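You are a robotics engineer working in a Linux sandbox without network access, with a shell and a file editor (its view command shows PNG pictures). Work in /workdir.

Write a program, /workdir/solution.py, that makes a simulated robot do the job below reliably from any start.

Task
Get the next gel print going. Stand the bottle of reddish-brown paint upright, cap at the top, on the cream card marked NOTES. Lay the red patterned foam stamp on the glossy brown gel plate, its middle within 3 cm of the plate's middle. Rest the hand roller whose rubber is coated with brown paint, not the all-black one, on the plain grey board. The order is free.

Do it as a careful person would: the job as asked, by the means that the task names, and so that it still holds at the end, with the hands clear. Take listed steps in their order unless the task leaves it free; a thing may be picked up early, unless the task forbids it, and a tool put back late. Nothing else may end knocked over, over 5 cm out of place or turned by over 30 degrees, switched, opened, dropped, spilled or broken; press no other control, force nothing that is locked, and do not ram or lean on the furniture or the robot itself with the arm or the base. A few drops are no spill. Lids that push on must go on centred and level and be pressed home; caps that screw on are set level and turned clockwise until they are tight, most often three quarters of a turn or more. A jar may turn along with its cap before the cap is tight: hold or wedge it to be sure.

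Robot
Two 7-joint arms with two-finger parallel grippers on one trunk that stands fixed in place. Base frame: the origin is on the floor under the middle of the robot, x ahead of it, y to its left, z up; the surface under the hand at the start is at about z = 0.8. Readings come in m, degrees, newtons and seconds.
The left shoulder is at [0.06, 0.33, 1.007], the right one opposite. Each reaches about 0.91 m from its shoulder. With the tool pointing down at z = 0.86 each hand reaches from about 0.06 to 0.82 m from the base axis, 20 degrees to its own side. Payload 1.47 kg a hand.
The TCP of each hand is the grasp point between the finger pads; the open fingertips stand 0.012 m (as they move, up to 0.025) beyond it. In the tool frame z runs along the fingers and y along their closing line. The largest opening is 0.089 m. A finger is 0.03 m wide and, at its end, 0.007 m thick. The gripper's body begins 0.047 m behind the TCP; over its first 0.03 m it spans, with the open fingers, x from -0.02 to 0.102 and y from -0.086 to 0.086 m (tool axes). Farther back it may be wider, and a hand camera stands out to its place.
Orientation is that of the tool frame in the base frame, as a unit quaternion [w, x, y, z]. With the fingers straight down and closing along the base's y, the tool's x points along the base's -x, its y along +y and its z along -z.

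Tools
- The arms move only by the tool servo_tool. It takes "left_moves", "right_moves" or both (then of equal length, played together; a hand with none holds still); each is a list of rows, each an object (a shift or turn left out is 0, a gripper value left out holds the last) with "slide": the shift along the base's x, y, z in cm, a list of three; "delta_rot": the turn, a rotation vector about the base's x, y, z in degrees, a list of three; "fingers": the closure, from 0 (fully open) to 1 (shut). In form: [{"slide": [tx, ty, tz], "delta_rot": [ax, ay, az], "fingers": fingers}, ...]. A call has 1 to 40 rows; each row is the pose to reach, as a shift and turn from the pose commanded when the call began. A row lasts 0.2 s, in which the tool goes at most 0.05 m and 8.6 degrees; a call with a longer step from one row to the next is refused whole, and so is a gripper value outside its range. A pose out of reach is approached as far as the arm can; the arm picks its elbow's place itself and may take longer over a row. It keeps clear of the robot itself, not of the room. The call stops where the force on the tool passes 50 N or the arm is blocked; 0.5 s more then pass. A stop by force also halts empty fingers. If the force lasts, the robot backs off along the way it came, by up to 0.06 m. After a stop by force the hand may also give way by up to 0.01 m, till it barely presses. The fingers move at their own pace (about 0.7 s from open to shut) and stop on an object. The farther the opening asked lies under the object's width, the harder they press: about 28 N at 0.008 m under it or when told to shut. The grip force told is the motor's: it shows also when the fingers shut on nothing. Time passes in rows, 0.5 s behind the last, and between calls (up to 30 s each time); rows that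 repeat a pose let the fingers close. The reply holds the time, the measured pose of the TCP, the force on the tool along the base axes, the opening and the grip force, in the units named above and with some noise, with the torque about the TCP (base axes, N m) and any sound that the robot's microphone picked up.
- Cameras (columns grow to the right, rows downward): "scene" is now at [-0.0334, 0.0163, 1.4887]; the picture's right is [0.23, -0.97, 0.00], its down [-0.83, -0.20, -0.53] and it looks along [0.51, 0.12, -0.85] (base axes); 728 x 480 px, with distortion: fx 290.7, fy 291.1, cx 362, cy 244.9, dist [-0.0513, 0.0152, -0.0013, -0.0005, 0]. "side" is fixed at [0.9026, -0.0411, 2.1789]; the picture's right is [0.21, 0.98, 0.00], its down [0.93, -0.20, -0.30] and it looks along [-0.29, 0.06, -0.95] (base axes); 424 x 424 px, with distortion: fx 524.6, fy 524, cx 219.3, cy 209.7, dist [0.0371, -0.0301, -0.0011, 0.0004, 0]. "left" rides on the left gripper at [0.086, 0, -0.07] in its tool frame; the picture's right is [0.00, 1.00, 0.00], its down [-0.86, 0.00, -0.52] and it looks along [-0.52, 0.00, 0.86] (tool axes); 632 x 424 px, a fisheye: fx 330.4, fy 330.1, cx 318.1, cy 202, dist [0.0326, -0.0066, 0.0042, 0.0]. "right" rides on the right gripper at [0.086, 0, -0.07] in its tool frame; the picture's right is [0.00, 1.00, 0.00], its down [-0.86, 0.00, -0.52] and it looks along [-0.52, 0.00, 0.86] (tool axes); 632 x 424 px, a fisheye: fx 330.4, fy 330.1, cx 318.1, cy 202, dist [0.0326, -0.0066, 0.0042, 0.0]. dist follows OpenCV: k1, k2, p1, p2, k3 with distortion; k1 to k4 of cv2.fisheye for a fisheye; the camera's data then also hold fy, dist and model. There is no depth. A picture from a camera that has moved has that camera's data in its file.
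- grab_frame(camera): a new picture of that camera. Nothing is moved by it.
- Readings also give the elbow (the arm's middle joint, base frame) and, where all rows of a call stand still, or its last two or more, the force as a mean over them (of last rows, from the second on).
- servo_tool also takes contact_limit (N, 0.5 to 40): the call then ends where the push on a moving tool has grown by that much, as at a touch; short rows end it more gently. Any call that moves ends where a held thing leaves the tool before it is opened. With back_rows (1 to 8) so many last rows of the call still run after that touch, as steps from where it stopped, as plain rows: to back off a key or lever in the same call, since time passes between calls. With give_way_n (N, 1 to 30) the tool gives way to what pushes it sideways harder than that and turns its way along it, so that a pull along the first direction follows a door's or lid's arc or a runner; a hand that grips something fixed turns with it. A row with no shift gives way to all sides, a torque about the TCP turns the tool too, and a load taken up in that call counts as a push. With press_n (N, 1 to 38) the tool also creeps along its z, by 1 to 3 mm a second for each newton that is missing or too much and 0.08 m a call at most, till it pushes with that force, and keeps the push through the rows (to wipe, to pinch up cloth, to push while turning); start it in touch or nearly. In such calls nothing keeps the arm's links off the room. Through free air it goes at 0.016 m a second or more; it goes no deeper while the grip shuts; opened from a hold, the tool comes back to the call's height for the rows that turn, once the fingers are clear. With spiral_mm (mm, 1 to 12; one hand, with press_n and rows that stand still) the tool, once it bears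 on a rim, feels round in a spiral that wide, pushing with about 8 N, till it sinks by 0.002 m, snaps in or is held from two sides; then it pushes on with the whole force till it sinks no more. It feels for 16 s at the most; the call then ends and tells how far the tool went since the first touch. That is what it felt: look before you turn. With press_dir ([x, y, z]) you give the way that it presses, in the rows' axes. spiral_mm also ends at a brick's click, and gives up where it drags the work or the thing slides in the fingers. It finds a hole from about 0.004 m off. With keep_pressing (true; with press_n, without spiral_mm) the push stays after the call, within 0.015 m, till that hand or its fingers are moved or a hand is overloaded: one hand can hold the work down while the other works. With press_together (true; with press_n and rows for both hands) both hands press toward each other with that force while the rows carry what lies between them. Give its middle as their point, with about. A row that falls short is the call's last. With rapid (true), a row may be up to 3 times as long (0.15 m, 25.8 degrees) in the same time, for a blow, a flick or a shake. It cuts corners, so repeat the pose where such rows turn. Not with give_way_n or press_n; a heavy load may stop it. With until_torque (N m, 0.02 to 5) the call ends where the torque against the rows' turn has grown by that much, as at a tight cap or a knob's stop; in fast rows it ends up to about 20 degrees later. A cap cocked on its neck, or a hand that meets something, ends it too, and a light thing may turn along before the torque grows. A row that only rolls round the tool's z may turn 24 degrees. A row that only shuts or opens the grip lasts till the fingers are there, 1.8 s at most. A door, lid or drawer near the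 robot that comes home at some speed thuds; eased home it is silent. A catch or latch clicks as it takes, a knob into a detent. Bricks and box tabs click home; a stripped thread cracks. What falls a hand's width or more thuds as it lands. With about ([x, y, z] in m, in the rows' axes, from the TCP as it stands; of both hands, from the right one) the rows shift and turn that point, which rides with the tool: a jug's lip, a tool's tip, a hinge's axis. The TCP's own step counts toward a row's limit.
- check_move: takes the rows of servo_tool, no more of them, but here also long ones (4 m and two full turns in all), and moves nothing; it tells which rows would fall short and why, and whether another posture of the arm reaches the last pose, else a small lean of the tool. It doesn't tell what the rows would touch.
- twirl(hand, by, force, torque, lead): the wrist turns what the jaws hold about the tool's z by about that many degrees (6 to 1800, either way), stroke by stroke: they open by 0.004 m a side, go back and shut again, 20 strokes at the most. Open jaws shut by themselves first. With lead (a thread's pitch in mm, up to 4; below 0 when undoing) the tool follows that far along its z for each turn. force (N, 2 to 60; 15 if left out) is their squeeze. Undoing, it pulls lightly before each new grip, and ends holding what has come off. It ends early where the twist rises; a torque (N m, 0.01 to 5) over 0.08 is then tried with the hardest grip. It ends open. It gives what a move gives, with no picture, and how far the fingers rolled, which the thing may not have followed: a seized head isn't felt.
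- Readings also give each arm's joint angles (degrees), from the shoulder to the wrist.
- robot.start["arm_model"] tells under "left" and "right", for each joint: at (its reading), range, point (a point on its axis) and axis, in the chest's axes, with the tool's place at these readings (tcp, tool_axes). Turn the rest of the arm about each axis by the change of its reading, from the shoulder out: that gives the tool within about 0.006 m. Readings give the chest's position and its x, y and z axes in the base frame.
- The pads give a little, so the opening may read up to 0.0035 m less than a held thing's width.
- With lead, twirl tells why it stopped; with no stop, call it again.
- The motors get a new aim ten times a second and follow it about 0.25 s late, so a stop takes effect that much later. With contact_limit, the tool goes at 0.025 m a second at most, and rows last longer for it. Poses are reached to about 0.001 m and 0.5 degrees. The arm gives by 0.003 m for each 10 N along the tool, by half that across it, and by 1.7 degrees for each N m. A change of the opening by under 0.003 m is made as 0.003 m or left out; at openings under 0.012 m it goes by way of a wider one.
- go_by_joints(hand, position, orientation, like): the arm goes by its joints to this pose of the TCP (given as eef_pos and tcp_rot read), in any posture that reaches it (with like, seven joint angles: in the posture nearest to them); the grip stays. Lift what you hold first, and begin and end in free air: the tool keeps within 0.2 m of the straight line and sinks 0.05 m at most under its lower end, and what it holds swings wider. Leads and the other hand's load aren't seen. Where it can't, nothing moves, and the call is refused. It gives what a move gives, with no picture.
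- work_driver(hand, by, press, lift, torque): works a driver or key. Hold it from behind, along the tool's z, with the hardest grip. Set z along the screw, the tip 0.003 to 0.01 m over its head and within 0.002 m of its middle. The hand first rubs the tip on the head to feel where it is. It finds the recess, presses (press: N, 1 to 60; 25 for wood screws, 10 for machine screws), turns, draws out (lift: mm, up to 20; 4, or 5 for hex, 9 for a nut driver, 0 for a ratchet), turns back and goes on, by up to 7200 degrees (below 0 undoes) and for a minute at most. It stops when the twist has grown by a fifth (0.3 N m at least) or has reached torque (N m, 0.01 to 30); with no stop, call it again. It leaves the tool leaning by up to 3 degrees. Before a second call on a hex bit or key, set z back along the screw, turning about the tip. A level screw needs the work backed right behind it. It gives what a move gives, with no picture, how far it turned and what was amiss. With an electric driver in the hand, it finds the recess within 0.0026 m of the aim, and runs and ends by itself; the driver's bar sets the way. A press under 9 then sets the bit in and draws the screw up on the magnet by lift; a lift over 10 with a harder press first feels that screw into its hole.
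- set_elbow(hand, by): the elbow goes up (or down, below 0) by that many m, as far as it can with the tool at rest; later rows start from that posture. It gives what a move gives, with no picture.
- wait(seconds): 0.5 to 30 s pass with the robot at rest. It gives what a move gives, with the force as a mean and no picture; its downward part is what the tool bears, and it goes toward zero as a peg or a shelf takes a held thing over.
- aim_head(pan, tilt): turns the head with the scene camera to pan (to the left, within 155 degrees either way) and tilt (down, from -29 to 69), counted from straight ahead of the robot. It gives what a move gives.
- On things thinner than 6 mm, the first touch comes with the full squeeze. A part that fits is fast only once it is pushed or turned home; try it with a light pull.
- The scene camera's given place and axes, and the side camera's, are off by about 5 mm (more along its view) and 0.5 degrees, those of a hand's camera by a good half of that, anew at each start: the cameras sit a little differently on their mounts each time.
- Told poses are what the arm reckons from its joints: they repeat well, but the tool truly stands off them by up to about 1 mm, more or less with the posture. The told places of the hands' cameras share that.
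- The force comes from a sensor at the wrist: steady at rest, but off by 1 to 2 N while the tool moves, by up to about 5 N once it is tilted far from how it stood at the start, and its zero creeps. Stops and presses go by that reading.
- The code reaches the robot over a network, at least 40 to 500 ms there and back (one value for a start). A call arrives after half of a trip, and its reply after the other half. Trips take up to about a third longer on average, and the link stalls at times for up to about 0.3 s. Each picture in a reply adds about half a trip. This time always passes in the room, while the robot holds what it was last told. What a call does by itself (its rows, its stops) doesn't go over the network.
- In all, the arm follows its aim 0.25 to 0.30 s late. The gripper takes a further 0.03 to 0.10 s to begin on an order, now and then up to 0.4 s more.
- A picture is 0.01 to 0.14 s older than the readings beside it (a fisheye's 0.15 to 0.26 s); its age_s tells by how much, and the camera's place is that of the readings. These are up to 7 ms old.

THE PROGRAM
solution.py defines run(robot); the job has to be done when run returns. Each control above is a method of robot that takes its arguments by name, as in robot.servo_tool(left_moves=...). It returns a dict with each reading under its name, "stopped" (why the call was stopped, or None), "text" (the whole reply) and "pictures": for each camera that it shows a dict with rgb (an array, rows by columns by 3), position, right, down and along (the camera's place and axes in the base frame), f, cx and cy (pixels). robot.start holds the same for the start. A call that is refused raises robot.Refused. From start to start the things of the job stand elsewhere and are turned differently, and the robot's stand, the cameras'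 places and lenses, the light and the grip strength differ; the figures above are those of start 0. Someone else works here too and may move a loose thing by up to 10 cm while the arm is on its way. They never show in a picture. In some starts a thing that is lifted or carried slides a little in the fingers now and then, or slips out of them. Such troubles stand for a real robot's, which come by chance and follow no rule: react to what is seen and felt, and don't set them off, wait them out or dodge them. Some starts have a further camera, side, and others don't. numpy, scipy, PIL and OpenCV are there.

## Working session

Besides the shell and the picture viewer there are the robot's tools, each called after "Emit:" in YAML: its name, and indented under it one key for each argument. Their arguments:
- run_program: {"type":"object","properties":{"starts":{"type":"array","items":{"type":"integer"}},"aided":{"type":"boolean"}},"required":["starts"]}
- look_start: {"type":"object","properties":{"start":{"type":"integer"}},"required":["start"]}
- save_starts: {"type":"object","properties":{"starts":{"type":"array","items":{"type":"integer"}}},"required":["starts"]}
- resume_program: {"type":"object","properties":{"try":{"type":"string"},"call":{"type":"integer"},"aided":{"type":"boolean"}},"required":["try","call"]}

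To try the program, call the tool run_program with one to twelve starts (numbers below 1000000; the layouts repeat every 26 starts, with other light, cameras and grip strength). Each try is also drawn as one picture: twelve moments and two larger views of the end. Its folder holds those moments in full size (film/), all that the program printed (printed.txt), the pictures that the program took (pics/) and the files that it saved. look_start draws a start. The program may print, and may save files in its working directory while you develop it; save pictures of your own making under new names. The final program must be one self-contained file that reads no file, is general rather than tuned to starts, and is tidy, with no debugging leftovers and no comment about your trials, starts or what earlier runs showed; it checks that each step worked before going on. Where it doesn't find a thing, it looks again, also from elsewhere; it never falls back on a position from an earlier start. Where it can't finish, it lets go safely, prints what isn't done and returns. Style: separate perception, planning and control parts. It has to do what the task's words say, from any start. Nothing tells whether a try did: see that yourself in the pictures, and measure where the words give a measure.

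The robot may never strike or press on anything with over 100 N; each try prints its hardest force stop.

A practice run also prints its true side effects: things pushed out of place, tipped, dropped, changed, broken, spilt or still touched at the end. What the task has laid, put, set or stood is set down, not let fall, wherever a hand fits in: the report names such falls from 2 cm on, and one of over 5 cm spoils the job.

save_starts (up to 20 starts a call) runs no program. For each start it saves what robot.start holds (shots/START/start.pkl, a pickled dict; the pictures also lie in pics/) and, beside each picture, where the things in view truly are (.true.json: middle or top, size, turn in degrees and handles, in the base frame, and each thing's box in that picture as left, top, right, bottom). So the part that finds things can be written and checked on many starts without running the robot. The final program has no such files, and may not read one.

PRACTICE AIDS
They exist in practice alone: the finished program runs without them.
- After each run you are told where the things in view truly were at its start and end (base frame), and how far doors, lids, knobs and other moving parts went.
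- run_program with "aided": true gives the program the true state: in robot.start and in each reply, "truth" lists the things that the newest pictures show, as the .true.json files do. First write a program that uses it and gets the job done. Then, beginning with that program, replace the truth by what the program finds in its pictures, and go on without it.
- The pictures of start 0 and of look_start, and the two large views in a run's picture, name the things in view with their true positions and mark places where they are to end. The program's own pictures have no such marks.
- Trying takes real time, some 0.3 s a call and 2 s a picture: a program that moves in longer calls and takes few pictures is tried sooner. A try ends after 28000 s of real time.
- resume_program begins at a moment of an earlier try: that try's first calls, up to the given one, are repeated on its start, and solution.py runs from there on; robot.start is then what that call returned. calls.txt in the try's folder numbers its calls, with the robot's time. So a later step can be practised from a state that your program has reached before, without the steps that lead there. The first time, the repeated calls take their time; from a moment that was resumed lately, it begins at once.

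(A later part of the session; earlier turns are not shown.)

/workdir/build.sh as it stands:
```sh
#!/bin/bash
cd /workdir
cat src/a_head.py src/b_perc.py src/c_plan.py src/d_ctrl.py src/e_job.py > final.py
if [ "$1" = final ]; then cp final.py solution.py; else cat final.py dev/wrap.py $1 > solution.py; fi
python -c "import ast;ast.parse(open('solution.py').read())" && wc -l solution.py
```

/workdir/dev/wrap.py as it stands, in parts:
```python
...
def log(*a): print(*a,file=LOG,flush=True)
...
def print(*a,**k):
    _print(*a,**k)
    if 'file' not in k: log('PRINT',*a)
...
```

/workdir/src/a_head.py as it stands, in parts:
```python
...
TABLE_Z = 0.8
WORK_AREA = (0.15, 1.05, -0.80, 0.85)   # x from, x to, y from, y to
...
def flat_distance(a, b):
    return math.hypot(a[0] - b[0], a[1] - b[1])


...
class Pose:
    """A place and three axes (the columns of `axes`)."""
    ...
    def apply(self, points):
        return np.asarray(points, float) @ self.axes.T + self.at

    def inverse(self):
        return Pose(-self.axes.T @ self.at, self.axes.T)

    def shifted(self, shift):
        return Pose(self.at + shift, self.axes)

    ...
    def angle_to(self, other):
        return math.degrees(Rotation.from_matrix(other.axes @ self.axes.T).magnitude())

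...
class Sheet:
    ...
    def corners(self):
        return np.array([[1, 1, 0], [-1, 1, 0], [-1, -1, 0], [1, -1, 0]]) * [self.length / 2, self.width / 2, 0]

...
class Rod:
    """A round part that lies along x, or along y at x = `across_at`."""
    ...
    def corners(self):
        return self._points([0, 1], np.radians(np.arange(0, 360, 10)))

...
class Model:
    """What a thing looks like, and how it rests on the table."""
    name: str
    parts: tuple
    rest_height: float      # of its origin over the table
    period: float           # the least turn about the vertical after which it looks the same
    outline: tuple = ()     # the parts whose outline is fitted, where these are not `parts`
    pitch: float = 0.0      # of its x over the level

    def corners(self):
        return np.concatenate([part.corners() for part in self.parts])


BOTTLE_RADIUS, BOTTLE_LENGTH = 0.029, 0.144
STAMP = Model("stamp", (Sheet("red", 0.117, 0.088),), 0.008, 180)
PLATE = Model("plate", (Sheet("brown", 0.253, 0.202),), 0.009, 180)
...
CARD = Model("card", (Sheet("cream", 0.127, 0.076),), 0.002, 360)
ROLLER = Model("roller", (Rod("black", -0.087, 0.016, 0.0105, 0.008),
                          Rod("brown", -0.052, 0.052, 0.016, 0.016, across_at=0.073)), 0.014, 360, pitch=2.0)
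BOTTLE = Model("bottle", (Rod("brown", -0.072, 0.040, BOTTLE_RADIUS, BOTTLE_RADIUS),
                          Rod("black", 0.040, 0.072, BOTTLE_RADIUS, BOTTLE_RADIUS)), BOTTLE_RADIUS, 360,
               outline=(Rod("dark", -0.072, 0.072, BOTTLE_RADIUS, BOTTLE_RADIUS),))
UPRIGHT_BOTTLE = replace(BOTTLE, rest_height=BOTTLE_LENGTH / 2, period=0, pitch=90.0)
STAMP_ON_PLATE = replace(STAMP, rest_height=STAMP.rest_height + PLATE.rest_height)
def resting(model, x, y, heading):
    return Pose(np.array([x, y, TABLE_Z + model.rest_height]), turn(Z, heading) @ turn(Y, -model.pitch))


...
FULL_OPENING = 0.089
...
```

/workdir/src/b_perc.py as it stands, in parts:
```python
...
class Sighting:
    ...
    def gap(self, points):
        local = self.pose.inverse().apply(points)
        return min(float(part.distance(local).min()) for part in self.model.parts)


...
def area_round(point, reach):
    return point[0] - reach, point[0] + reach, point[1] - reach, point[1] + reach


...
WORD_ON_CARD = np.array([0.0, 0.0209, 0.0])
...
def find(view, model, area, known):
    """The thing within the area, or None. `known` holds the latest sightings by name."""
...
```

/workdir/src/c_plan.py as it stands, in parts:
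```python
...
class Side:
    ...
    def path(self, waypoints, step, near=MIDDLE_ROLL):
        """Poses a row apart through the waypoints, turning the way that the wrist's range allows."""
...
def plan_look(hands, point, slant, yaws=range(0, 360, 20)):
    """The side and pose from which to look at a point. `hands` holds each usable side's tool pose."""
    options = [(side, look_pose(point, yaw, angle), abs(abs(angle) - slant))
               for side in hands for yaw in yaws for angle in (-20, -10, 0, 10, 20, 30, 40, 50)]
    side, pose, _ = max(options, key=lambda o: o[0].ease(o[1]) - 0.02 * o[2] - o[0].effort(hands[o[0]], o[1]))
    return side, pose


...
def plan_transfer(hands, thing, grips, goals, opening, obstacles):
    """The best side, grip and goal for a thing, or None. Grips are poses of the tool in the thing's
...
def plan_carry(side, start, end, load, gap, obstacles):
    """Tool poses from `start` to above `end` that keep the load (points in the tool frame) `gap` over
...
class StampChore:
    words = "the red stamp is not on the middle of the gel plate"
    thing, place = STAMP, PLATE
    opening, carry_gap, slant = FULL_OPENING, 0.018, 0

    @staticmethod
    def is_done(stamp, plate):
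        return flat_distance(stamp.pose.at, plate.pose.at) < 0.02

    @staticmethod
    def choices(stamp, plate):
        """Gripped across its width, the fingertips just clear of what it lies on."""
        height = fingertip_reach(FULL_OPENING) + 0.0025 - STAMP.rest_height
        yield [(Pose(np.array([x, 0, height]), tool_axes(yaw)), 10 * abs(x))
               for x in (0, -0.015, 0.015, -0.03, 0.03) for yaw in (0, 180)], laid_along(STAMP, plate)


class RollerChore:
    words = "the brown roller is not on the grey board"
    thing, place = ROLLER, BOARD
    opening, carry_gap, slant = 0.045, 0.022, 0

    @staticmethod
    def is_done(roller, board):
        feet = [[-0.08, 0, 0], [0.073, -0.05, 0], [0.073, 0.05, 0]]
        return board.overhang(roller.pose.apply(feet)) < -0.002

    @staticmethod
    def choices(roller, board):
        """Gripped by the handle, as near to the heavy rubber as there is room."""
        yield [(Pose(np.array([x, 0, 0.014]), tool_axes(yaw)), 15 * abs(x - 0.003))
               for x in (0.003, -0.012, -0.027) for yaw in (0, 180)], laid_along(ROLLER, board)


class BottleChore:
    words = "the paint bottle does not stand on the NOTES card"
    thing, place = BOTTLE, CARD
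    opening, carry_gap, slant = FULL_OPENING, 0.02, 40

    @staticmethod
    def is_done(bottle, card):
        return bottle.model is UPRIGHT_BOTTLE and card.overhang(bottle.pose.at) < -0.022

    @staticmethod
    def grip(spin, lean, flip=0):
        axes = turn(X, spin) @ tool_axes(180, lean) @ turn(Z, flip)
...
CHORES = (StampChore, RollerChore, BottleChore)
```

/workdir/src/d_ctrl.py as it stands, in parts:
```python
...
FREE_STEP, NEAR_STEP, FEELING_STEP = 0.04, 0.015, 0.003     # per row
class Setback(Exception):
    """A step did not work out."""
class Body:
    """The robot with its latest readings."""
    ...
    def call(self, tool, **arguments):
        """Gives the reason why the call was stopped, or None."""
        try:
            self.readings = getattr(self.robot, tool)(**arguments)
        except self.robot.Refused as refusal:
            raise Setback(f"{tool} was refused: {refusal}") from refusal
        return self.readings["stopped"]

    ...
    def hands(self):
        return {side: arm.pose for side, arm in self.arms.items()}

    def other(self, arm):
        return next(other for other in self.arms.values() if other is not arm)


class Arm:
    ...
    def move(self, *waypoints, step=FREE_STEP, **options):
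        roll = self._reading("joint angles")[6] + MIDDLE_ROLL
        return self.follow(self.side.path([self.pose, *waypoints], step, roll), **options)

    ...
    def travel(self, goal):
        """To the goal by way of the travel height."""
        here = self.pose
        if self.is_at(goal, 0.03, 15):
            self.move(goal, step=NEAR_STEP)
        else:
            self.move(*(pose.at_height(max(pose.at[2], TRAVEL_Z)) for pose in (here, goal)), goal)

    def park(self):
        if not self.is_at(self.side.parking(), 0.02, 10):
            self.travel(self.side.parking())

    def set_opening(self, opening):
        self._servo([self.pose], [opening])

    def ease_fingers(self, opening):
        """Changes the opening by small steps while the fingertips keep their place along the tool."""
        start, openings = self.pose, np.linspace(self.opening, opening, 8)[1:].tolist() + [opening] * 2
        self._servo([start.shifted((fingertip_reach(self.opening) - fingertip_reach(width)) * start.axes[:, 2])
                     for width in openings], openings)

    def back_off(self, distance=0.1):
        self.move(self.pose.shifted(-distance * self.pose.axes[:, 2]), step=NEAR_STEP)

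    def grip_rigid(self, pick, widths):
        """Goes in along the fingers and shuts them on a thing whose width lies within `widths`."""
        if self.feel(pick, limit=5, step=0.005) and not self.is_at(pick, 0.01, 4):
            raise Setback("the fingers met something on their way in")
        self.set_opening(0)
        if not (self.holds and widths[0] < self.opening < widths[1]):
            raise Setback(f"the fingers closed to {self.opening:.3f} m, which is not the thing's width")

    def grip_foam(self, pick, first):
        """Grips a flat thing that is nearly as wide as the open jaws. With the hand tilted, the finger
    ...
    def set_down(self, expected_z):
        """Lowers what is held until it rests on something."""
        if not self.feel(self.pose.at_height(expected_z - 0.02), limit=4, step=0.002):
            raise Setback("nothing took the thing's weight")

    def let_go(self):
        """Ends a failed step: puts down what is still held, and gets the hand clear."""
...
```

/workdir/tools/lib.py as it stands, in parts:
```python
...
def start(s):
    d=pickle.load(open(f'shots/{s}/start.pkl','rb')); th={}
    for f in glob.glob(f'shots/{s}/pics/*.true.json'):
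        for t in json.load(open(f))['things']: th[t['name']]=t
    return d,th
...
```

```bash
cd /workdir && python - <<'E'
s=open('src/a_head.py').read()
s=s.replace('''Rod("brown", -0.072, 0.040, BOTTLE_RADIUS''','''Rod("brown", -0.072, 0.046, BOTTLE_RADIUS''').replace('Rod("black", 0.040, 0.072','Rod("black", 0.046, 0.072')
s=s.replace('''               outline=(Rod("dark", -0.072, 0.072, BOTTLE_RADIUS, BOTTLE_RADIUS),))''','''               outline=(Rod("dark", -0.070, 0.071, 0.027, 0.027),))    # its glossy rim mirrors the room''')
s=s.replace('''    pitch: float = 0.0      # of its x over the level
''','''    pitch: float = 0.0      # of its x over the level
    slant: float = 0.0      # off the vertical, from which it is seen best
''')
s=s.replace('period=0, pitch=90.0)','period=0, pitch=90.0, slant=60.0)')
open('src/a_head.py','w').write(s)
s=open('src/c_plan.py').read()
s=s.replace('for angle in (-20, -10, 0, 10, 20, 30, 40, 50)]','for angle in range(-20, 71, 10)]')
s=s.replace('opening, carry_gap, slant = FULL_OPENING, 0.018, 0','opening, carry_gap = FULL_OPENING, 0.03')
s=s.replace('opening, carry_gap, slant = 0.045, 0.022, 0','opening, carry_gap = 0.045, 0.022')
s=s.replace('opening, carry_gap, slant = FULL_OPENING, 0.02, 40','opening, carry_gap = FULL_OPENING, 0.022')
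open('src/c_plan.py','w').write(s)
E
cat > src/e_job.py <<'E'

# ======================================================================================
# The job
# ======================================================================================

HEAD_AIMS = ((0, 52), (28, 55), (-28, 55), (0, 38))     # pan, tilt
SEARCH_SPOTS = [np.array([x, y, TABLE_Z]) for x, y in
                ((0.75, 0.0), (0.75, 0.3), (0.42, 0.45), (0.42, 0.1), (0.42, -0.3), (0.75, -0.3))]
SECOND_SLANT = 40
ATTEMPTS = 7    # for each chore


class Job:
    def __init__(self, robot):
        self.body = Body(robot)
        self.known = {}     # the latest sighting of each thing, by name
        self.attempts = dict.fromkeys(CHORES, 0)

    # Looking

    def note(self, view, model, area):
        sighting = find(view, model, area, self.known)
        if sighting:
            self.known[model.name] = sighting
        return sighting

    def survey(self, models, aim=HEAD_AIMS[0]):
        """Looks over the table with the head camera, and tells whether it found all of these."""
        for arm in self.body.arms.values():
            arm.park()
        self.body.call("aim_head", pan=aim[0], tilt=aim[1])
        view = self.body.view("scene")
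        return all([self.note(view, model, WORK_AREA) for model in models])

    def take_arm(self, side):
        arm = self.body.arms[side]
        self.body.other(arm).park()
        return arm

    def look_for(self, model, spot, slant):
        side, pose = plan_look(self.body.hands(), spot, slant)
        arm = self.take_arm(side)
        arm.travel(pose)
        return self.note(arm.view(), model, area_round(spot, 0.25))

    def looks_to_try(self, model):
        """Spots and slants: where the thing was last, where the head camera finds it, then everywhere."""
        for aim in (None, *HEAD_AIMS):
            if model.name in self.known if aim is None else self.survey([model], aim):
                sighting = self.known[model.name]
                yield sighting.pose.at, sighting.model.slant
                yield sighting.pose.at, SECOND_SLANT
        yield from ((spot, SECOND_SLANT if model is BOTTLE else 0) for spot in SEARCH_SPOTS)

    def locate(self, model):
        """A fresh sighting from close by."""
        for spot, slant in self.looks_to_try(model):
            sighting = self.look_for(model, spot, slant)
            if sighting and (flat_distance(sighting.pose.at, spot) > 0.07 or slant != sighting.model.slant):
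                sighting = self.look_for(model, sighting.pose.at, sighting.model.slant) or sighting
            if sighting:
                return sighting
        raise Setback(f"the {model.name} is nowhere to be seen")

    def inspect(self, chore):
        """Looks closely at a thing and its place, and tells whether the chore is done."""
        thing, place = self.locate(chore.thing), self.known.get(chore.place.name)
        if chore.place is CARD and place and thing.gap(place.pose.apply([WORD_ON_CARD])) < 0.03:
            # The bottle hides the word, unless the card has moved.
            place = self.look_for(CARD, place.pose.at, 0) or place
        else:
            place = self.locate(chore.place)
        return chore.is_done(thing, place)

    # Handling

    def obstacles(self, chore):
        thing = self.known[chore.thing.name]
        names = {PLATE.name, STAMP.name, ROLLER.name, BOTTLE.name} - {chore.thing.name}
        if thing.model is STAMP_ON_PLATE:
            names.discard(PLATE.name)
        return [self.known[name] for name in sorted(names) if name in self.known]

    def plan(self, chore, hands):
        thing, place = self.known[chore.thing.name], self.known[chore.place.name]
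        for grips, goals in chore.choices(thing, place):
            transfer = plan_transfer(hands, thing, grips, goals, chore.opening, self.obstacles(chore))
            if transfer:
                return transfer
        raise Setback(f"there is no way to grip the {chore.thing.name}")

    def approach(self, chore):
        """Brings a hand to just short of its grip, looking again until the thing is where expected."""
        transfer = self.plan(chore, self.body.hands())
        arm = self.take_arm(transfer.side)
        arm.set_opening(chore.opening)
        distance = 0.14
        for _ in range(8):
            hover = transfer.pick.shifted(-distance * transfer.pick.axes[:, 2])
            arm.travel(hover) if distance > 0.1 else arm.move(hover, step=NEAR_STEP)
            if not self.note(arm.view(), chore.thing, area_round(transfer.pick.at, 0.25)):
                raise Setback(f"the {chore.thing.name} is no longer under the hand")
            earlier, transfer = transfer, self.plan(chore, {arm.side: arm.pose})
            steady = flat_distance(earlier.pick.at, transfer.pick.at) < 0.01 and earlier.pick.angle_to(transfer.pick) < 6
            if steady and distance < 0.1:
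                return arm, transfer
            distance = 0.08 if steady else 0.14
        raise Setback(f"the {chore.thing.name} does not keep still")

    def carry(self, arm, chore, held, place):
        load = held.apply(chore.thing.corners())
        others = [thing for thing in self.obstacles(chore) if thing.model is not chore.place]
        arm.carry(plan_carry(arm.side, arm.pose, place, load, chore.carry_gap, others))

    def move_stamp(self, arm, transfer, held):
        fingers = {first: transfer.pick.apply([[0, first * FULL_OPENING / 2, 0]]) for first in (-1, 1)}
        arm.grip_foam(transfer.pick, min(fingers, key=lambda first: self.known[PLATE.name].gap(fingers[first])))
        grip = transfer.pick.inverse() @ arm.pose
        place = transfer.place @ Pose(grip.at * Z, np.eye(3))
        self.carry(arm, StampChore, Pose(held.at - grip.at * Z, held.axes), place)
        arm.set_down(place.at[2])
        arm.ease_fingers(FULL_OPENING)

    def move_roller(self, arm, transfer, held):
        arm.grip_rigid(transfer.pick, (0.012, 0.026))
        self.carry(arm, RollerChore, held, transfer.place)
        arm.set_down(transfer.place.at[2])
        arm.set_opening(RollerChore.opening)

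    def move_bottle(self, arm, transfer, held):
        arm.grip_rigid(transfer.pick, (0.05, 0.066))
        self.carry(arm, BottleChore, held, transfer.place)
        arm.set_down(transfer.place.at[2])
        arm.set_opening(FULL_OPENING)

    def transfer(self, chore):
        arm, transfer = self.approach(chore)
        thing = self.known[chore.thing.name]
        held = transfer.pick.inverse() @ thing.pose
        handler = {StampChore: self.move_stamp, RollerChore: self.move_roller, BottleChore: self.move_bottle}[chore]
        try:
            handler(arm, transfer, held)
        finally:
            left_at = arm.pose @ held
            model = UPRIGHT_BOTTLE if left_at.axes[2, 0] > 0.7 else chore.thing
            self.known[model.name] = Sighting(model, resting(model, *left_at.at[:2], left_at.heading), 0)
        arm.back_off()

    # The whole

    def recover(self):
        for arm in self.body.arms.values():
            try:
                arm.let_go()
            except Setback as setback:
                print(f"While letting go: {setback}.")

    def see_to(self, chore):
        """Works at a chore until a close look finds it done, and tells whether it is."""
        while True:
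            try:
                if self.inspect(chore):
                    return True
                if self.attempts[chore] < ATTEMPTS:
                    self.transfer(chore)
            except Setback as setback:
                print(f"Setback with the {chore.thing.name}: {setback}.")
                self.recover()
            if self.attempts[chore] >= ATTEMPTS:
                return False
            self.attempts[chore] += 1

    def run(self):
        """Whenever something was handled, the other chores are looked at again afterwards."""
        self.survey([model for chore in CHORES for model in (chore.place, chore.thing)])
        waiting, done = list(CHORES), {}
        while waiting:
            chore = waiting.pop(0)
            attempts = self.attempts[chore]
            done[chore] = self.see_to(chore)
            if self.attempts[chore] > attempts:
                waiting += [other for other in CHORES if other is not chore and other not in waiting]
        for arm in self.body.arms.values():
            arm.park()
        return [chore.words for chore in CHORES if not done[chore]]


def run(robot):
    left_over = Job(robot).run()
    print("Not done: " + "; ".join(left_over) + "." if left_over else "Done: stamp, roller and bottle are in their places.")
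E
sed -i 's/^ATTEMPTS = 7 /ATTEMPTS = 4 /' src/e_job.py; ./build.sh; python tools/plan1.py | head -3
cat > tools/rep.py <<'E'
import sys,glob,re,os
for pat in sys.argv[1:]:
  for d in sorted(glob.glob(f'runs/{pat}*'),key=lambda x:(x.split('_')[0],int(re.findall(r'start(\d+)',x)[0]))):
    if not os.path.exists(d+'/log.txt'): continue
    L=open(d+'/log.txt').read().split('\n'); print('==',d,[l for l in L if ' t' in l and l.startswith('[')][-1].split()[:2])
    q={}
    for i,l in enumerate(L):
        m=re.match(r'\s+see (\S+) q(\S+)',l)
        if m and 'REJ' not in l: q.setdefault(m[1],[]).append(float(m[2]))
        if 'PRINT' in l or ('REJ' in l and 'card' not in l) or ('STOP' in l and 'as much' not in l) or ('TRUE' in l and (' in ' not in l or 'lean' in l)): print('  ',i+1,l.strip()[:170])
    print('   minq',{k:min(v) for k,v in q.items()})
E
```

```text
1160 solution.py
 0 | l x  0 e1.0/1.0 r167>203 h130 n20 c104/102 | r x  3 e1.0/1.0 r 47> 91 h 69 n31 c 41/ 70 | l x 15 e1.0/1.0 r 48>123 h 58 n55 c 48/ 59 lean28 0.3s
 1 | l x  0 e1.0/1.0 r185>206 h123 n24 c104/102 | r x  3 e1.0/1.0 r 36>159 h 69 n49 c 43/ 70 | l x 15 e1.0/1.0 r 47>123 h 58 n55 c 29/ 59 lean28 0.4s
 2 | l x  0 e1.0/1.0 r120>206 h 79 n30 c137/109 | r x  3 e1.0/1.0 r 71>182 h 81 n44 c 45/ 65 | l x 15 e1.0/0.8 r 47>185 h 58 n61 c 42/ 59 lean28 0.4s
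```

Emit:
run_program:
  starts: [1,3,4,5,6,7]
  aided: true

```text
start 1: the program ran to its end; ended at 334 s after 166 calls; force stops 0; side effects: none; picture: runs/010_start1/film.png
truly, at the start (base frame, m): burnt sienna paint bottle middle [0.602, -0.11, 0.829], turned -90.0 degrees; chipboard journal card middle [0.802, 0.107, 0.801], turned -28.0 degrees; damask foam stamp middle [0.399, 0.396, 0.804], turned 106.0 degrees; gel plate face top [0.53, 0.1, 0.809], turned -90.0 degrees; sienna brayer middle [0.37, -0.1, 0.813], turned -90.0 degrees; greyboard cover middle [0.415, -0.286, 0.801], turned -62.0 degrees; sienna brayer roller middle [0.45, -0.1, 0.816], turned to -2.6 degrees (shut 0.0, open 360.0); burnt sienna paint bottle lid middle [0.53, -0.11, 0.829], turned to 0.0 degrees (shut 0.0, open 150.0); gel printing plate middle [0.53, 0.1, 0.804], turned -90.0 degrees
truly, at the end (base frame, m): burnt sienna paint bottle middle [0.602, -0.11, 0.829], turned -90.0 degrees; chipboard journal card middle [0.802, 0.107, 0.801], turned -28.0 degrees; damask foam stamp middle [0.399, 0.396, 0.804], turned 106.0 degrees; gel plate face top [0.53, 0.1, 0.809], turned -90.0 degrees; sienna brayer middle [0.426, -0.282, 0.816], turned 119.0 degrees; greyboard cover middle [0.415, -0.286, 0.801], turned -62.0 degrees; sienna brayer roller middle [0.356, -0.321, 0.818], turned to -3.6 degrees (shut 0.0, open 360.0)
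truly, parts that move: sienna brayer roller turns from 0 (shut) to 360 (open) degrees: -2.6 at the start, -3.6 to -2.6 on the way, -3.6 at the end; burnt sienna paint bottle lid turns from 0 (shut) to 150 (open) degrees: 0 at the start, 0 to 0 on the way, 0 at the end; lime green paint bottle lid turns from 0 (shut) to 150 (open) degrees: 0 at the start, 0 to 0 on the way, 0 at the end
Setback with the stamp: the stamp is no longer under the hand.
Setback with the stamp: the stamp is no longer under the hand.
Setback with the stamp: the stamp is no longer under the hand.
Setback with the stamp: the stamp is no longer under the hand.
Setback with the bottle: the left arm fell short of its aim.
Setback with the bottle: the left arm fell short of its aim.
Setback with the bottle: the left arm fell short of its aim.
Setback with the bottle: the left arm fell short of its aim.
Setback with the bottle: the left arm fell short of its aim.
Not done: the red stamp is not on the middle of the gel plate; the paint bottle does not stand on the NOTES card.

start 3: the program ran to its end; ended at 291 s after 136 calls; force stops 0; side effects: none; picture: runs/010_start3/film.png
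truly, at the start (base frame, m): burnt sienna paint bottle middle [0.553, -0.06, 0.829], turned -90.0 degrees; chipboard journal card middle [0.752, 0.133, 0.801], turned -108.0 degrees; damask foam stamp middle [0.328, 0.484, 0.804], turned 87.0 degrees; gel plate face top [0.48, 0.15, 0.809], turned -90.0 degrees; sienna brayer middle [0.369, -0.08, 0.813], turned -46.0 degrees; greyboard cover middle [0.406, -0.311, 0.801], turned -122.0 degrees; burnt sienna paint bottle lid middle [0.48, -0.06, 0.829], turned to 0.0 degrees (shut 0.0, open 150.0); sienna brayer roller middle [0.426, -0.024, 0.816], turned to -2.5 degrees (shut 0.0, open 360.0); gel printing plate middle [0.48, 0.15, 0.804], turned -90.0 degrees; bottom tea-dyed page middle [0.71, -0.285, 0.8], its own corners [[0.567, -0.182, 0.8], [0.574, -0.398, 0.801], [0.853, -0.388, 0.8], [0.846, -0.172, 0.8]], 100% lying open; middle tea-dyed page middle [0.713, -0.289, 0.801], its own corners [[0.574, -0.18, 0.8], [0.573, -0.396, 0.801], [0.852, -0.398, 0.8], [0.853, -0.182, 0.801]], 100% lying open; top tea-dyed page middle [0.716, -0.293, 0.801], its own corners [[0.582, -0.178, 0.801], [0.571, -0.394, 0.801], [0.85, -0.408, 0.801], [0.861, -0.192, 0.801]], 100% lying open
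truly, at the end (base frame, m): burnt sienna paint bottle middle [0.753, 0.133, 0.87], turned 24.0 degrees; chipboard journal card middle [0.752, 0.133, 0.801], turned -108.0 degrees; damask foam stamp middle [0.477, 0.164, 0.813], turned 90.0 degrees; gel plate face top [0.48, 0.15, 0.809], turned -90.0 degrees; sienna brayer middle [0.398, -0.305, 0.816], turned -121.0 degrees; greyboard cover middle [0.406, -0.311, 0.801], turned -121.0 degrees
truly, parts that move: burnt sienna paint bottle lid turns from 0 (shut) to 150 (open) degrees: 0 at the start, 0 to 0 on the way, -0 at the end; sienna brayer roller turns from 0 (shut) to 360 (open) degrees: -2.5 at the start, -5.9 to -2.5 on the way, -5.9 at the end; spare black brayer roller turns from 0 (shut) to 360 (open) degrees: 0 at the start, 0 to 0 on the way, 0 at the end; lime green paint bottle lid turns from 0 (shut) to 150 (open) degrees: 0 at the start, 0 to 0 on the way, 0 at the end; pewter grey paint tube lid turns from 0 (shut) to 150 (open) degrees: -0 at the start, -0 to -0 on the way, -0 at the end; turquoise paint tube lid turns from 0 (shut) to 150 (open) degrees: -0 at the start, -0 to -0 on the way, -0 at the end
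Setback with the stamp: the left arm was stopped in row 24 (left hand): the held thing left the tool; the commanded pose is now the measured one.
Done: stamp, roller and bottle are in their places.

start 4: the program ran to its end; ended at 449 s after 226 calls; force stops 0; side effects: none; picture: runs/010_start4/film.png
truly, at the start (base frame, m): burnt sienna paint bottle middle [0.552, -0.06, 0.829], turned -90.0 degrees; chipboard journal card middle [0.794, 0.094, 0.801], turned 5.0 degrees; damask foam stamp middle [0.448, 0.378, 0.804], turned 80.0 degrees; gel plate face top [0.48, 0.15, 0.809], turned -90.0 degrees; sienna brayer middle [0.32, -0.05, 0.814], turned -90.0 degrees; greyboard cover middle [0.369, -0.184, 0.801], turned -16.0 degrees; gel printing plate middle [0.48, 0.15, 0.804], turned -90.0 degrees; sienna brayer roller middle [0.4, -0.05, 0.817], turned to -2.6 degrees (shut 0.0, open 360.0); burnt sienna paint bottle lid middle [0.48, -0.06, 0.829], turned to 0.0 degrees (shut 0.0, open 150.0)
truly, at the end (base frame, m): burnt sienna paint bottle middle [0.552, -0.06, 0.829], turned -90.0 degrees; chipboard journal card middle [0.794, 0.094, 0.801], turned 5.0 degrees; damask foam stamp middle [0.448, 0.378, 0.804], turned 80.0 degrees; gel plate face top [0.48, 0.15, 0.809], turned -90.0 degrees; sienna brayer middle [0.371, -0.179, 0.816], turned 162.0 degrees; greyboard cover middle [0.37, -0.185, 0.801], turned -16.0 degrees
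truly, parts that move: sienna brayer roller turns from 0 (shut) to 360 (open) degrees: -2.6 at the start, -7.6 to -2.6 on the way, -7.6 at the end; burnt sienna paint bottle lid turns from 0 (shut) to 150 (open) degrees: 0 at the start, 0 to 0 on the way, 0 at the end; pewter grey paint tube lid turns from 0 (shut) to 150 (open) degrees: -0 at the start, -0 to -0 on the way, -0 at the end; turquoise paint tube lid turns from 0 (shut) to 150 (open) degrees: -0 at the start, -0 to -0 on the way, -0 at the end; lime green paint bottle lid turns from 0 (shut) to 150 (open) degrees: 0 at the start, 0 to 0 on the way, 0 at the end
Setback with the stamp: the stamp is no longer under the hand.
Setback with the stamp: the stamp is no longer under the hand.
Setback with the stamp: the stamp is no longer under the hand.
Setback with the stamp: the stamp is no longer under the hand.
Setback with the bottle: the bottle is no longer under the hand.
Setback with the bottle: the bottle is no longer under the hand.
Setback with the bottle: the bottle is no longer under the hand.
Setback with the bottle: the bottle is no longer under the hand.
Not done: the red stamp is not on the middle of the gel plate; the paint bottle does not stand on the NOTES card.

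start 5: the program ran to its end; ended at 234 s after 120 calls; force stops 0; side effects: none; picture: runs/010_start5/film.png
truly, at the start (base frame, m): burnt sienna paint bottle middle [0.552, -0.06, 0.829], turned -90.0 degrees; chipboard journal card middle [0.764, 0.179, 0.801], turned -18.0 degrees; damask foam stamp middle [0.455, 0.558, 0.804], turned -50.0 degrees; gel plate face top [0.48, 0.15, 0.809], turned -90.0 degrees; sienna brayer middle [0.372, -0.056, 0.813], turned 72.0 degrees; greyboard cover middle [0.39, -0.236, 0.801], turned -158.0 degrees; burnt sienna paint bottle lid middle [0.48, -0.06, 0.829], turned to 0.0 degrees (shut 0.0, open 150.0); sienna brayer roller middle [0.296, -0.032, 0.816], turned to -2.5 degrees (shut 0.0, open 360.0); gel printing plate middle [0.48, 0.15, 0.804], turned -90.0 degrees; pebble stencil middle [0.758, 0.462, 0.801], its own corners [[0.697, 0.669, 0.8], [0.551, 0.402, 0.802], [0.818, 0.255, 0.803], [0.964, 0.523, 0.8]], 100% lying open; small teal and brown print middle [0.793, 0.351, 0.8], its own corners [[0.71, 0.382, 0.8], [0.784, 0.263, 0.8], [0.876, 0.32, 0.801], [0.802, 0.439, 0.8]], 100% lying open
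truly, at the end (base frame, m): burnt sienna paint bottle middle [0.776, 0.161, 0.87], turned 44.0 degrees; chipboard journal card middle [0.764, 0.179, 0.801], turned -18.0 degrees; damask foam stamp middle [0.479, 0.152, 0.813], turned -90.0 degrees; gel plate face top [0.48, 0.15, 0.809], turned -90.0 degrees; sienna brayer middle [0.394, -0.24, 0.816], turned 22.0 degrees; greyboard cover middle [0.39, -0.236, 0.801], turned -158.0 degrees
truly, parts that move: burnt sienna paint bottle lid turns from 0 (shut) to 150 (open) degrees: 0 at the start, 0 to 0 on the way, -0 at the end; sienna brayer roller turns from 0 (shut) to 360 (open) degrees: -2.5 at the start, -4.1 to 115.8 on the way, 96.8 at the end; spare black brayer roller turns from 0 (shut) to 360 (open) degrees: 0 at the start, 0 to 0 on the way, 0 at the end; lime green paint bottle lid turns from 0 (shut) to 150 (open) degrees: 0 at the start, 0 to 0 on the way, 0 at the end; pewter grey paint tube lid turns from 0 (shut) to 150 (open) degrees: -0 at the start, -0 to -0 on the way, -0 at the end
Setback with the stamp: the left arm was stopped in row 32 (left hand): the held thing left the tool; the commanded pose is now the measured one.
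Done: stamp, roller and bottle are in their places.

start 6: the program ran to its end; ended at 376 s after 183 calls; force stops 0; side effects: none; picture: runs/010_start6/film.png
truly, at the start (base frame, m): burnt sienna paint bottle middle [0.603, -0.06, 0.829], turned -90.0 degrees; chipboard journal card middle [0.756, -0.04, 0.801], turned -61.0 degrees; damask foam stamp middle [0.515, 0.51, 0.804], turned -29.0 degrees; gel plate face top [0.53, 0.15, 0.809], turned -90.0 degrees; sienna brayer middle [0.412, -0.088, 0.813], turned -19.0 degrees; greyboard cover middle [0.43, -0.333, 0.801], turned -118.0 degrees; gel printing plate middle [0.53, 0.15, 0.804], turned -90.0 degrees; sienna brayer roller middle [0.438, -0.013, 0.816], turned to -2.5 degrees (shut 0.0, open 360.0); burnt sienna paint bottle lid middle [0.53, -0.06, 0.829], turned to 0.0 degrees (shut 0.0, open 150.0)
truly, at the end (base frame, m): burnt sienna paint bottle middle [0.755, -0.04, 0.87], turned 45.0 degrees; chipboard journal card middle [0.756, -0.04, 0.801], turned -61.0 degrees; damask foam stamp middle [0.527, 0.155, 0.813], turned -90.0 degrees; gel plate face top [0.53, 0.15, 0.809], turned -90.0 degrees; sienna brayer middle [0.423, -0.332, 0.816], turned -118.0 degrees; greyboard cover middle [0.43, -0.333, 0.801], turned -118.0 degrees
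truly, parts that move: sienna brayer roller turns from 0 (shut) to 360 (open) degrees: -2.5 at the start, -6.6 to -2.5 on the way, -6 at the end; burnt sienna paint bottle lid turns from 0 (shut) to 150 (open) degrees: 0 at the start, 0 to 0 on the way, -0 at the end; spare black brayer roller turns from 0 (shut) to 360 (open) degrees: 0 at the start, 0 to 0 on the way, 0 at the end
Setback with the stamp: the fingers closed on nothing.
Done: stamp, roller and bottle are in their places.

start 7: the program ran to its end; ended at 238 s after 123 calls; force stops 0; side effects: none; picture: runs/010_start7/film.png
truly, at the start (base frame, m): burnt sienna paint bottle middle [0.502, -0.11, 0.829], turned -90.0 degrees; chipboard journal card middle [0.667, 0.129, 0.801], turned -149.0 degrees; damask foam stamp middle [0.408, 0.465, 0.804], turned 101.0 degrees; gel plate face top [0.43, 0.1, 0.809], turned -90.0 degrees; sienna brayer middle [0.357, -0.266, 0.813], turned 33.0 degrees; greyboard cover middle [0.339, -0.476, 0.801], turned -2.0 degrees; burnt sienna paint bottle lid middle [0.43, -0.11, 0.829], turned to 0.0 degrees (shut 0.0, open 150.0); sienna brayer roller middle [0.313, -0.199, 0.816], turned to -2.5 degrees (shut 0.0, open 360.0); gel printing plate middle [0.43, 0.1, 0.804], turned -90.0 degrees; bottom tea-dyed page middle [0.66, -0.335, 0.8], its own corners [[0.517, -0.232, 0.8], [0.524, -0.448, 0.801], [0.803, -0.438, 0.8], [0.796, -0.222, 0.8]], 100% lying open; middle tea-dyed page middle [0.663, -0.339, 0.801], its own corners [[0.524, -0.23, 0.8], [0.522, -0.446, 0.801], [0.801, -0.448, 0.8], [0.803, -0.232, 0.801]], 100% lying open; top tea-dyed page middle [0.666, -0.343, 0.801], its own corners [[0.532, -0.228, 0.801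], [0.521, -0.444, 0.801], [0.8, -0.458, 0.801], [0.811, -0.243, 0.801]], 100% lying open
truly, at the end (base frame, m): burnt sienna paint bottle middle [0.668, 0.128, 0.87], turned 15.0 degrees; chipboard journal card middle [0.667, 0.129, 0.801], turned -149.0 degrees; damask foam stamp middle [0.43, 0.101, 0.813], turned 90.0 degrees; gel plate face top [0.43, 0.1, 0.809], turned -90.0 degrees; sienna brayer middle [0.339, -0.482, 0.816], turned -2.0 degrees; greyboard cover middle [0.339, -0.476, 0.801], turned -2.0 degrees; sienna brayer roller middle [0.343, -0.403, 0.818], turned to -3.3 degrees (shut 0.0, open 360.0)
truly, parts that move: burnt sienna paint bottle lid turns from 0 (shut) to 150 (open) degrees: 0 at the start, 0 to 0 on the way, -0 at the end; sienna brayer roller turns from 0 (shut) to 360 (open) degrees: -2.5 at the start, -3.3 to -2.5 on the way, -3.3 at the end; spare black brayer roller turns from 0 (shut) to 360 (open) degrees: 0 at the start, 0 to 0 on the way, 0 at the end; lime green paint bottle lid turns from 0 (shut) to 150 (open) degrees: 0 at the start, 0 to 0 on the way, 0 at the end
Setback with the stamp: the fingers closed on nothing.
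Done: stamp, roller and bottle are in their places.
```

```bash
cd /workdir && python tools/rep.py 010 | cut -c1-150 | awk '!s[$2 $3 $4 $5 $6 $7 $8]++' | head -90; grep -B3 -A1 "fell short" runs/010_start1/log.txt | head -12 | cut -c1-150
```

```text
== runs/010_start1 ['[166]', 't334']
   22 see stamp q0.47 [0.4   0.401] 16 err [1. 5.] 0.2 REJECTED
   23 PRINT Setback with the stamp: the stamp is no longer under the hand.
   38 see stamp q0.45 [0.401 0.399] 16 err [2. 3.] 0.5 REJECTED
   54 see stamp q0.43 [0.401 0.399] 16 err [2. 3.] 0.3 REJECTED
   70 see stamp q0.45 [0.4 0.4] 17 err [1. 4.] 0.5 REJECTED
   100 [90] t180 R n21 feel  [0.4175, -0.2868, 0.8306] q7 -13.9 F [0.2, -0.7, 0.1] w 0.0179 28.1 STOP 13 (right hand): the force on the tool changed b
   126 PRINT Setback with the bottle: the left arm fell short of its aim.
   183 PRINT Not done: the red stamp is not on the middle of the gel plate; the paint bottle does not stand on the NOTES card.
   minq {'plate': 0.71, 'stamp': 0.63, 'board': 0.87, 'roller': 0.81, 'card': 0.96, 'bottle': 0.48}
== runs/010_start3 ['[136]', 't291']
   30 [24] t61 L n24   [0.4811, 0.1506, 0.845] q7 21.2 F [0.1, 0.0, 0.2] w 0.0605 0.0 STOP 24 (left hand): the held thing left the tool; the comma
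   32 PRINT Setback with the stamp: the left arm was stopped in row 24 (left hand): the held thing left the tool; the commanded pose is now the measur
   59 [50] t117 R n21 feel  [0.4064, -0.3101, 0.8306] q7 34.4 F [-0.7, 0.1, -0.4] w 0.018 19.8 STOP 12 (right hand): the force on the tool changed by 
   86 TRUE a paint bottle [0.553, -0.062, 0.829] -> [0.584, -0.132, 0.892] yaw -90.0 -> 27.0 tilt 3  in left: [-1. -1. 34.] lean 26.8
   88 TRUE a paint bottle [0.584, -0.132, 0.892] -> [0.759, 0.109, 0.892] yaw 27.0 -> 28.0 tilt 3  in left: [-2. -1. 34.] lean 26.8
   89 [77] t182 L n21 feel  [0.7512, 0.1375, 0.8884] q7 -55.3 F [0.5, 0.0, -1.9] w 0.0564 17.9 STOP 14 (left hand): the force on the tool changed by a
   90 TRUE a paint bottle [0.759, 0.109, 0.892] -> [0.76, 0.11, 0.871] yaw 28.0 -> 28.0 tilt 3  in left: [-2. -1. 34.] lean 25.9
   127 TRUE a paint bottle [0.764, 0.112, 0.87] -> [0.752, 0.133, 0.891] yaw 29.0 -> 24.0 tilt 0  in left: [-14.  -0.  12.] lean 27.9
   128 [114] t248 L n22 feel  [0.7514, 0.1375, 0.8881] q7 -55.0 F [0.5, -0.1, -2.2] w 0.0575 19.4 STOP 15 (left hand): the force on the tool changed b
   129 TRUE a paint bottle [0.752, 0.133, 0.891] -> [0.753, 0.134, 0.87] yaw 24.0 -> 24.0 tilt 0  in left: [-14.  -1.  12.] lean 28.1
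   152 PRINT Done: stamp, roller and bottle are in their places.
   minq {'plate': 0.7, 'stamp': 0.91, 'board': 0.63, 'roller': 0.8, 'card': 0.97, 'bottle': 0.84, 'stamp^': 0.96, 'bottle^': 0.47}
== runs/010_start4 ['[226]', 't449']
   12 see stamp q0.47 [0.456 0.375] 170 err [ 8. -3.] -0.3 REJECTED
   18 see stamp q0.47 [0.456 0.375] 169 err [ 8. -3.] -0.5 REJECTED
   25 see stamp q0.47 [0.45  0.378] 170 err [2. 0.] -0.1 REJECTED
   38 see stamp q0.44 [0.451 0.383] 171 err [3. 5.] 0.7 REJECTED
   64 see stamp q0.39 [0.451 0.381] 173 err [3. 3.] 2.7 REJECTED
   94 [85] t166 L n21 feel  [0.3719, -0.1877, 0.8304] q7 -59.7 F [0.1, -0.1, -1.0] w 0.018 20.6 STOP 13 (left hand): the force on the tool changed by 
   117 see bottle q0.21 [ 0.546 -0.059] -175 err [-1.  1.] 4.8 REJECTED
   118 PRINT Setback with the bottle: the bottle is no longer under the hand.
   134 see bottle q0.22 [ 0.546 -0.059] -175 err [-1.  1.] 4.7 REJECTED
   151 see bottle q0.22 [ 0.547 -0.059] -176 err [-1.  1.] 4.3 REJECTED
   168 see bottle q0.20 [ 0.547 -0.059] -175 err [-1.  1.] 4.7 REJECTED
   201 [186] t368 L n21 feel  [0.3463, -0.1547, 0.8278] q7 -166.9 F [0.0, -0.4, 0.2] w 0.018 21.1 STOP 14 (left hand): the force on the tool changed b
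   222 [205] t408 L n21 feel  [0.3679, -0.1889, 0.829] q7 -81.6 F [-0.2, 0.0, 0.2] w 0.018 20.4 STOP 13 (left hand): the force on the tool changed by 
   minq {'plate': 0.45, 'stamp': 0.52, 'board': 0.46, 'roller': 0.61, 'card': 0.94, 'bottle': 0.5}
== runs/010_start5 ['[120]', 't234']
   28 [24] t58 L n34   [0.4769, 0.1823, 0.8452] q7 15.0 F [-0.3, -0.7, 0.1] w 0.0605 0.1 STOP 32 (left hand): the held thing left the tool; the comma
   53 [46] t91 L n18 feel  [0.4788, 0.152, 0.8318] q7 17.2 F [-0.4, -0.4, 0.6] w 0.0632 13.5 STOP 10 (left hand): the force on the tool changed by as 
   81 [72] t140 R n21 feel  [0.3905, -0.2326, 0.8303] q7 -93.1 F [0.0, 0.0, 0.4] w 0.0181 28.0 STOP 12 (right hand): the force on the tool changed by 
   110 TRUE a paint bottle [0.666, -0.08, 0.893] -> [0.776, 0.162, 0.89] yaw 38.0 -> 44.0 tilt 0  in left: [-6. -1. 30.] lean 28.0
   111 [99] t198 L n21 feel  [0.7639, 0.182, 0.889] q7 -40.0 F [0.4, -0.7, -0.1] w 0.0575 27.7 STOP 14 (left hand): the force on the tool changed by a
   112 TRUE a paint bottle [0.776, 0.162, 0.89] -> [0.777, 0.161, 0.87] yaw 44.0 -> 44.0 tilt 0  in left: [-5. -1. 31.] lean 28.4
   minq {'plate': 0.53, 'stamp': 0.89, 'board': 0.75, 'roller': 0.88, 'card': 0.97, 'bottle': 0.73, 'stamp^': 0.59, 'bottle^': 0.76}
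== runs/010_start6 ['[183]', 't376']
   24 TRUE ask foam stamp [0.515, 0.51, 0.804] -> [0.474, 0.597, 0.804] yaw -29.0 -> -31.0 tilt 0
   29 PRINT Setback with the stamp: the fingers closed on nothing.
   56 [48] t106 L n18 feel  [0.5321, 0.1555, 0.8304] q7 14.8 F [-0.1, -0.1, 0.0] w 0.0633 9.7 STOP 10 (left hand): the force on the tool changed by as
   87 [77] t165 R n21 feel  [0.4391, -0.3337, 0.8303] q7 29.8 F [-0.1, 0.1, -0.3] w 0.0185 28.3 STOP 13 (right hand): the force on the tool changed by
   119 TRUE a paint bottle [0.602, -0.06, 0.829] -> [0.598, -0.062, 0.883] yaw -88.0 -> 45.0 tilt 1  in left: [-21.   0.  15.] lean 27.7
   121 TRUE a paint bottle [0.598, -0.062, 0.883] -> [0.754, -0.041, 0.884] yaw 45.0 -> 45.0 tilt 0  in left: [-21.   1.  15.] lean 28.0
   122 [111] t244 L n21 feel  [0.7534, -0.0368, 0.8957] q7 -111.7 F [-0.3, 0.1, -1.4] w 0.0577 28.2 STOP 10 (left hand): the force on the tool changed
   123 TRUE a paint bottle [0.754, -0.041, 0.884] -> [0.755, -0.04, 0.87] yaw 45.0 -> 46.0 tilt 0  in left: [-21.   0.  15.] lean 27.9
   156 [143] t306 R n21 feel  [0.3985, -0.3187, 0.8281] q7 35.7 F [0.1, 0.5, 0.2] w 0.0185 27.3 STOP 13 (right hand): the force on the tool changed by
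   177 [162] t337 R n22 feel  [0.4271, -0.3343, 0.8287] q7 30.9 F [-0.1, 0.6, 0.2] w 0.0185 27.9 STOP 14 (right hand): the force on the tool changed b
   minq {'plate': 0.56, 'stamp': 0.52, 'board': 0.49, 'roller': 0.77, 'bottle': 0.4, 'stamp^': 0.96, 'card': 0.97, 'bottle^': 0.77}
== runs/010_start7 ['[123]', 't238']
   24 TRUE ask foam stamp [0.408, 0.465, 0.804] -> [0.369, 0.552, 0.804] yaw 101.0 -> 101.0 tilt 0
   29 TRUE ask foam stamp [0.369, 0.552, 0.803] -> [0.371, 0.542, 0.803] yaw 101.0 -> 101.0 tilt 0
   57 [48] t96 L n18 feel  [0.4301, 0.1005, 0.8315] q7 30.0 F [-0.7, 0.0, 0.9] w 0.0629 9.2 STOP 10 (left hand): the force on the tool changed by as m
   85 [74] t144 R n21 feel  [0.3393, -0.4739, 0.8302] q7 -90.9 F [-0.2, -0.1, 0.1] w 0.018 28.1 STOP 12 (right hand): the force on the tool changed by
   112 TRUE a paint bottle [0.502, -0.11, 0.829] -> [0.603, -0.113, 0.89] yaw -90.0 -> 15.0 tilt 4  in left: [-17.  -0.  13.] lean 27.6
   114 TRUE a paint bottle [0.603, -0.113, 0.89] -> [0.668, 0.129, 0.888] yaw 15.0 -> 15.0 tilt 1  in left: [-17.  -0.  13.] lean 27.8
   115 [101] t203 L n21 feel  [0.6677, 0.1316, 0.891] q7 -124.0 F [-0.2, 0.4, -2.8] w 0.0577 27.5 STOP 12 (left hand): the force on the tool changed b
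   116 TRUE a paint bottle [0.668, 0.129, 0.888] -> [0.668, 0.128, 0.87] yaw 15.0 -> 15.0 tilt 0  in left: [-17.  -0.  13.] lean 27.9
   minq {'plate': 0.86, 'stamp': 0.98, 'board': 0.95, 'roller': 0.7, 'card': 0.98, 'bottle': 0.7, 'stamp^': 0.74, 'bottle^': 0.55}
[113] snap 29 left
   see bottle q0.48 [ 0.595 -0.109] -177 err [-2.  1.] 2.7 
[114] t227 L n17 feel  [0.5556, -0.1098, 0.8802] q7 -90.3 F [1.9, -0.7, 1.1] w 0.0888 0.1 
PRINT Setback with the bottle: the left arm fell short of its aim.
[115] t228 L n1  f0.00 [0.5554, -0.1098, 0.8803] q7 -90.3 F [1.7, -0.9, 1.0] w 0.0888 0.1 
--
[130] snap 33 left
   see bottle q0.49 [ 0.595 -0.109] -177 err [-2.  1.] 3.0 
[131] t263 L n18 feel  [0.5594, -0.1082, 0.8744] q7 -90.9 F [1.7, -1.0, 1.1] w 0.0888 0.0 
PRINT Setback with the bottle: the left arm fell short of its aim.
[132] t264 L n1  f0.00 [0.5593, -0.1083, 0.8745] q7 -90.9 F [1.7, -0.9, 1.2] w 0.0888 0.1 
[133] t266 L n7   [0.5217, -0.1105, 0.9454] q7 -89.4 F [2.0, -0.8, 0.9] w 0.0888 0.0 
```

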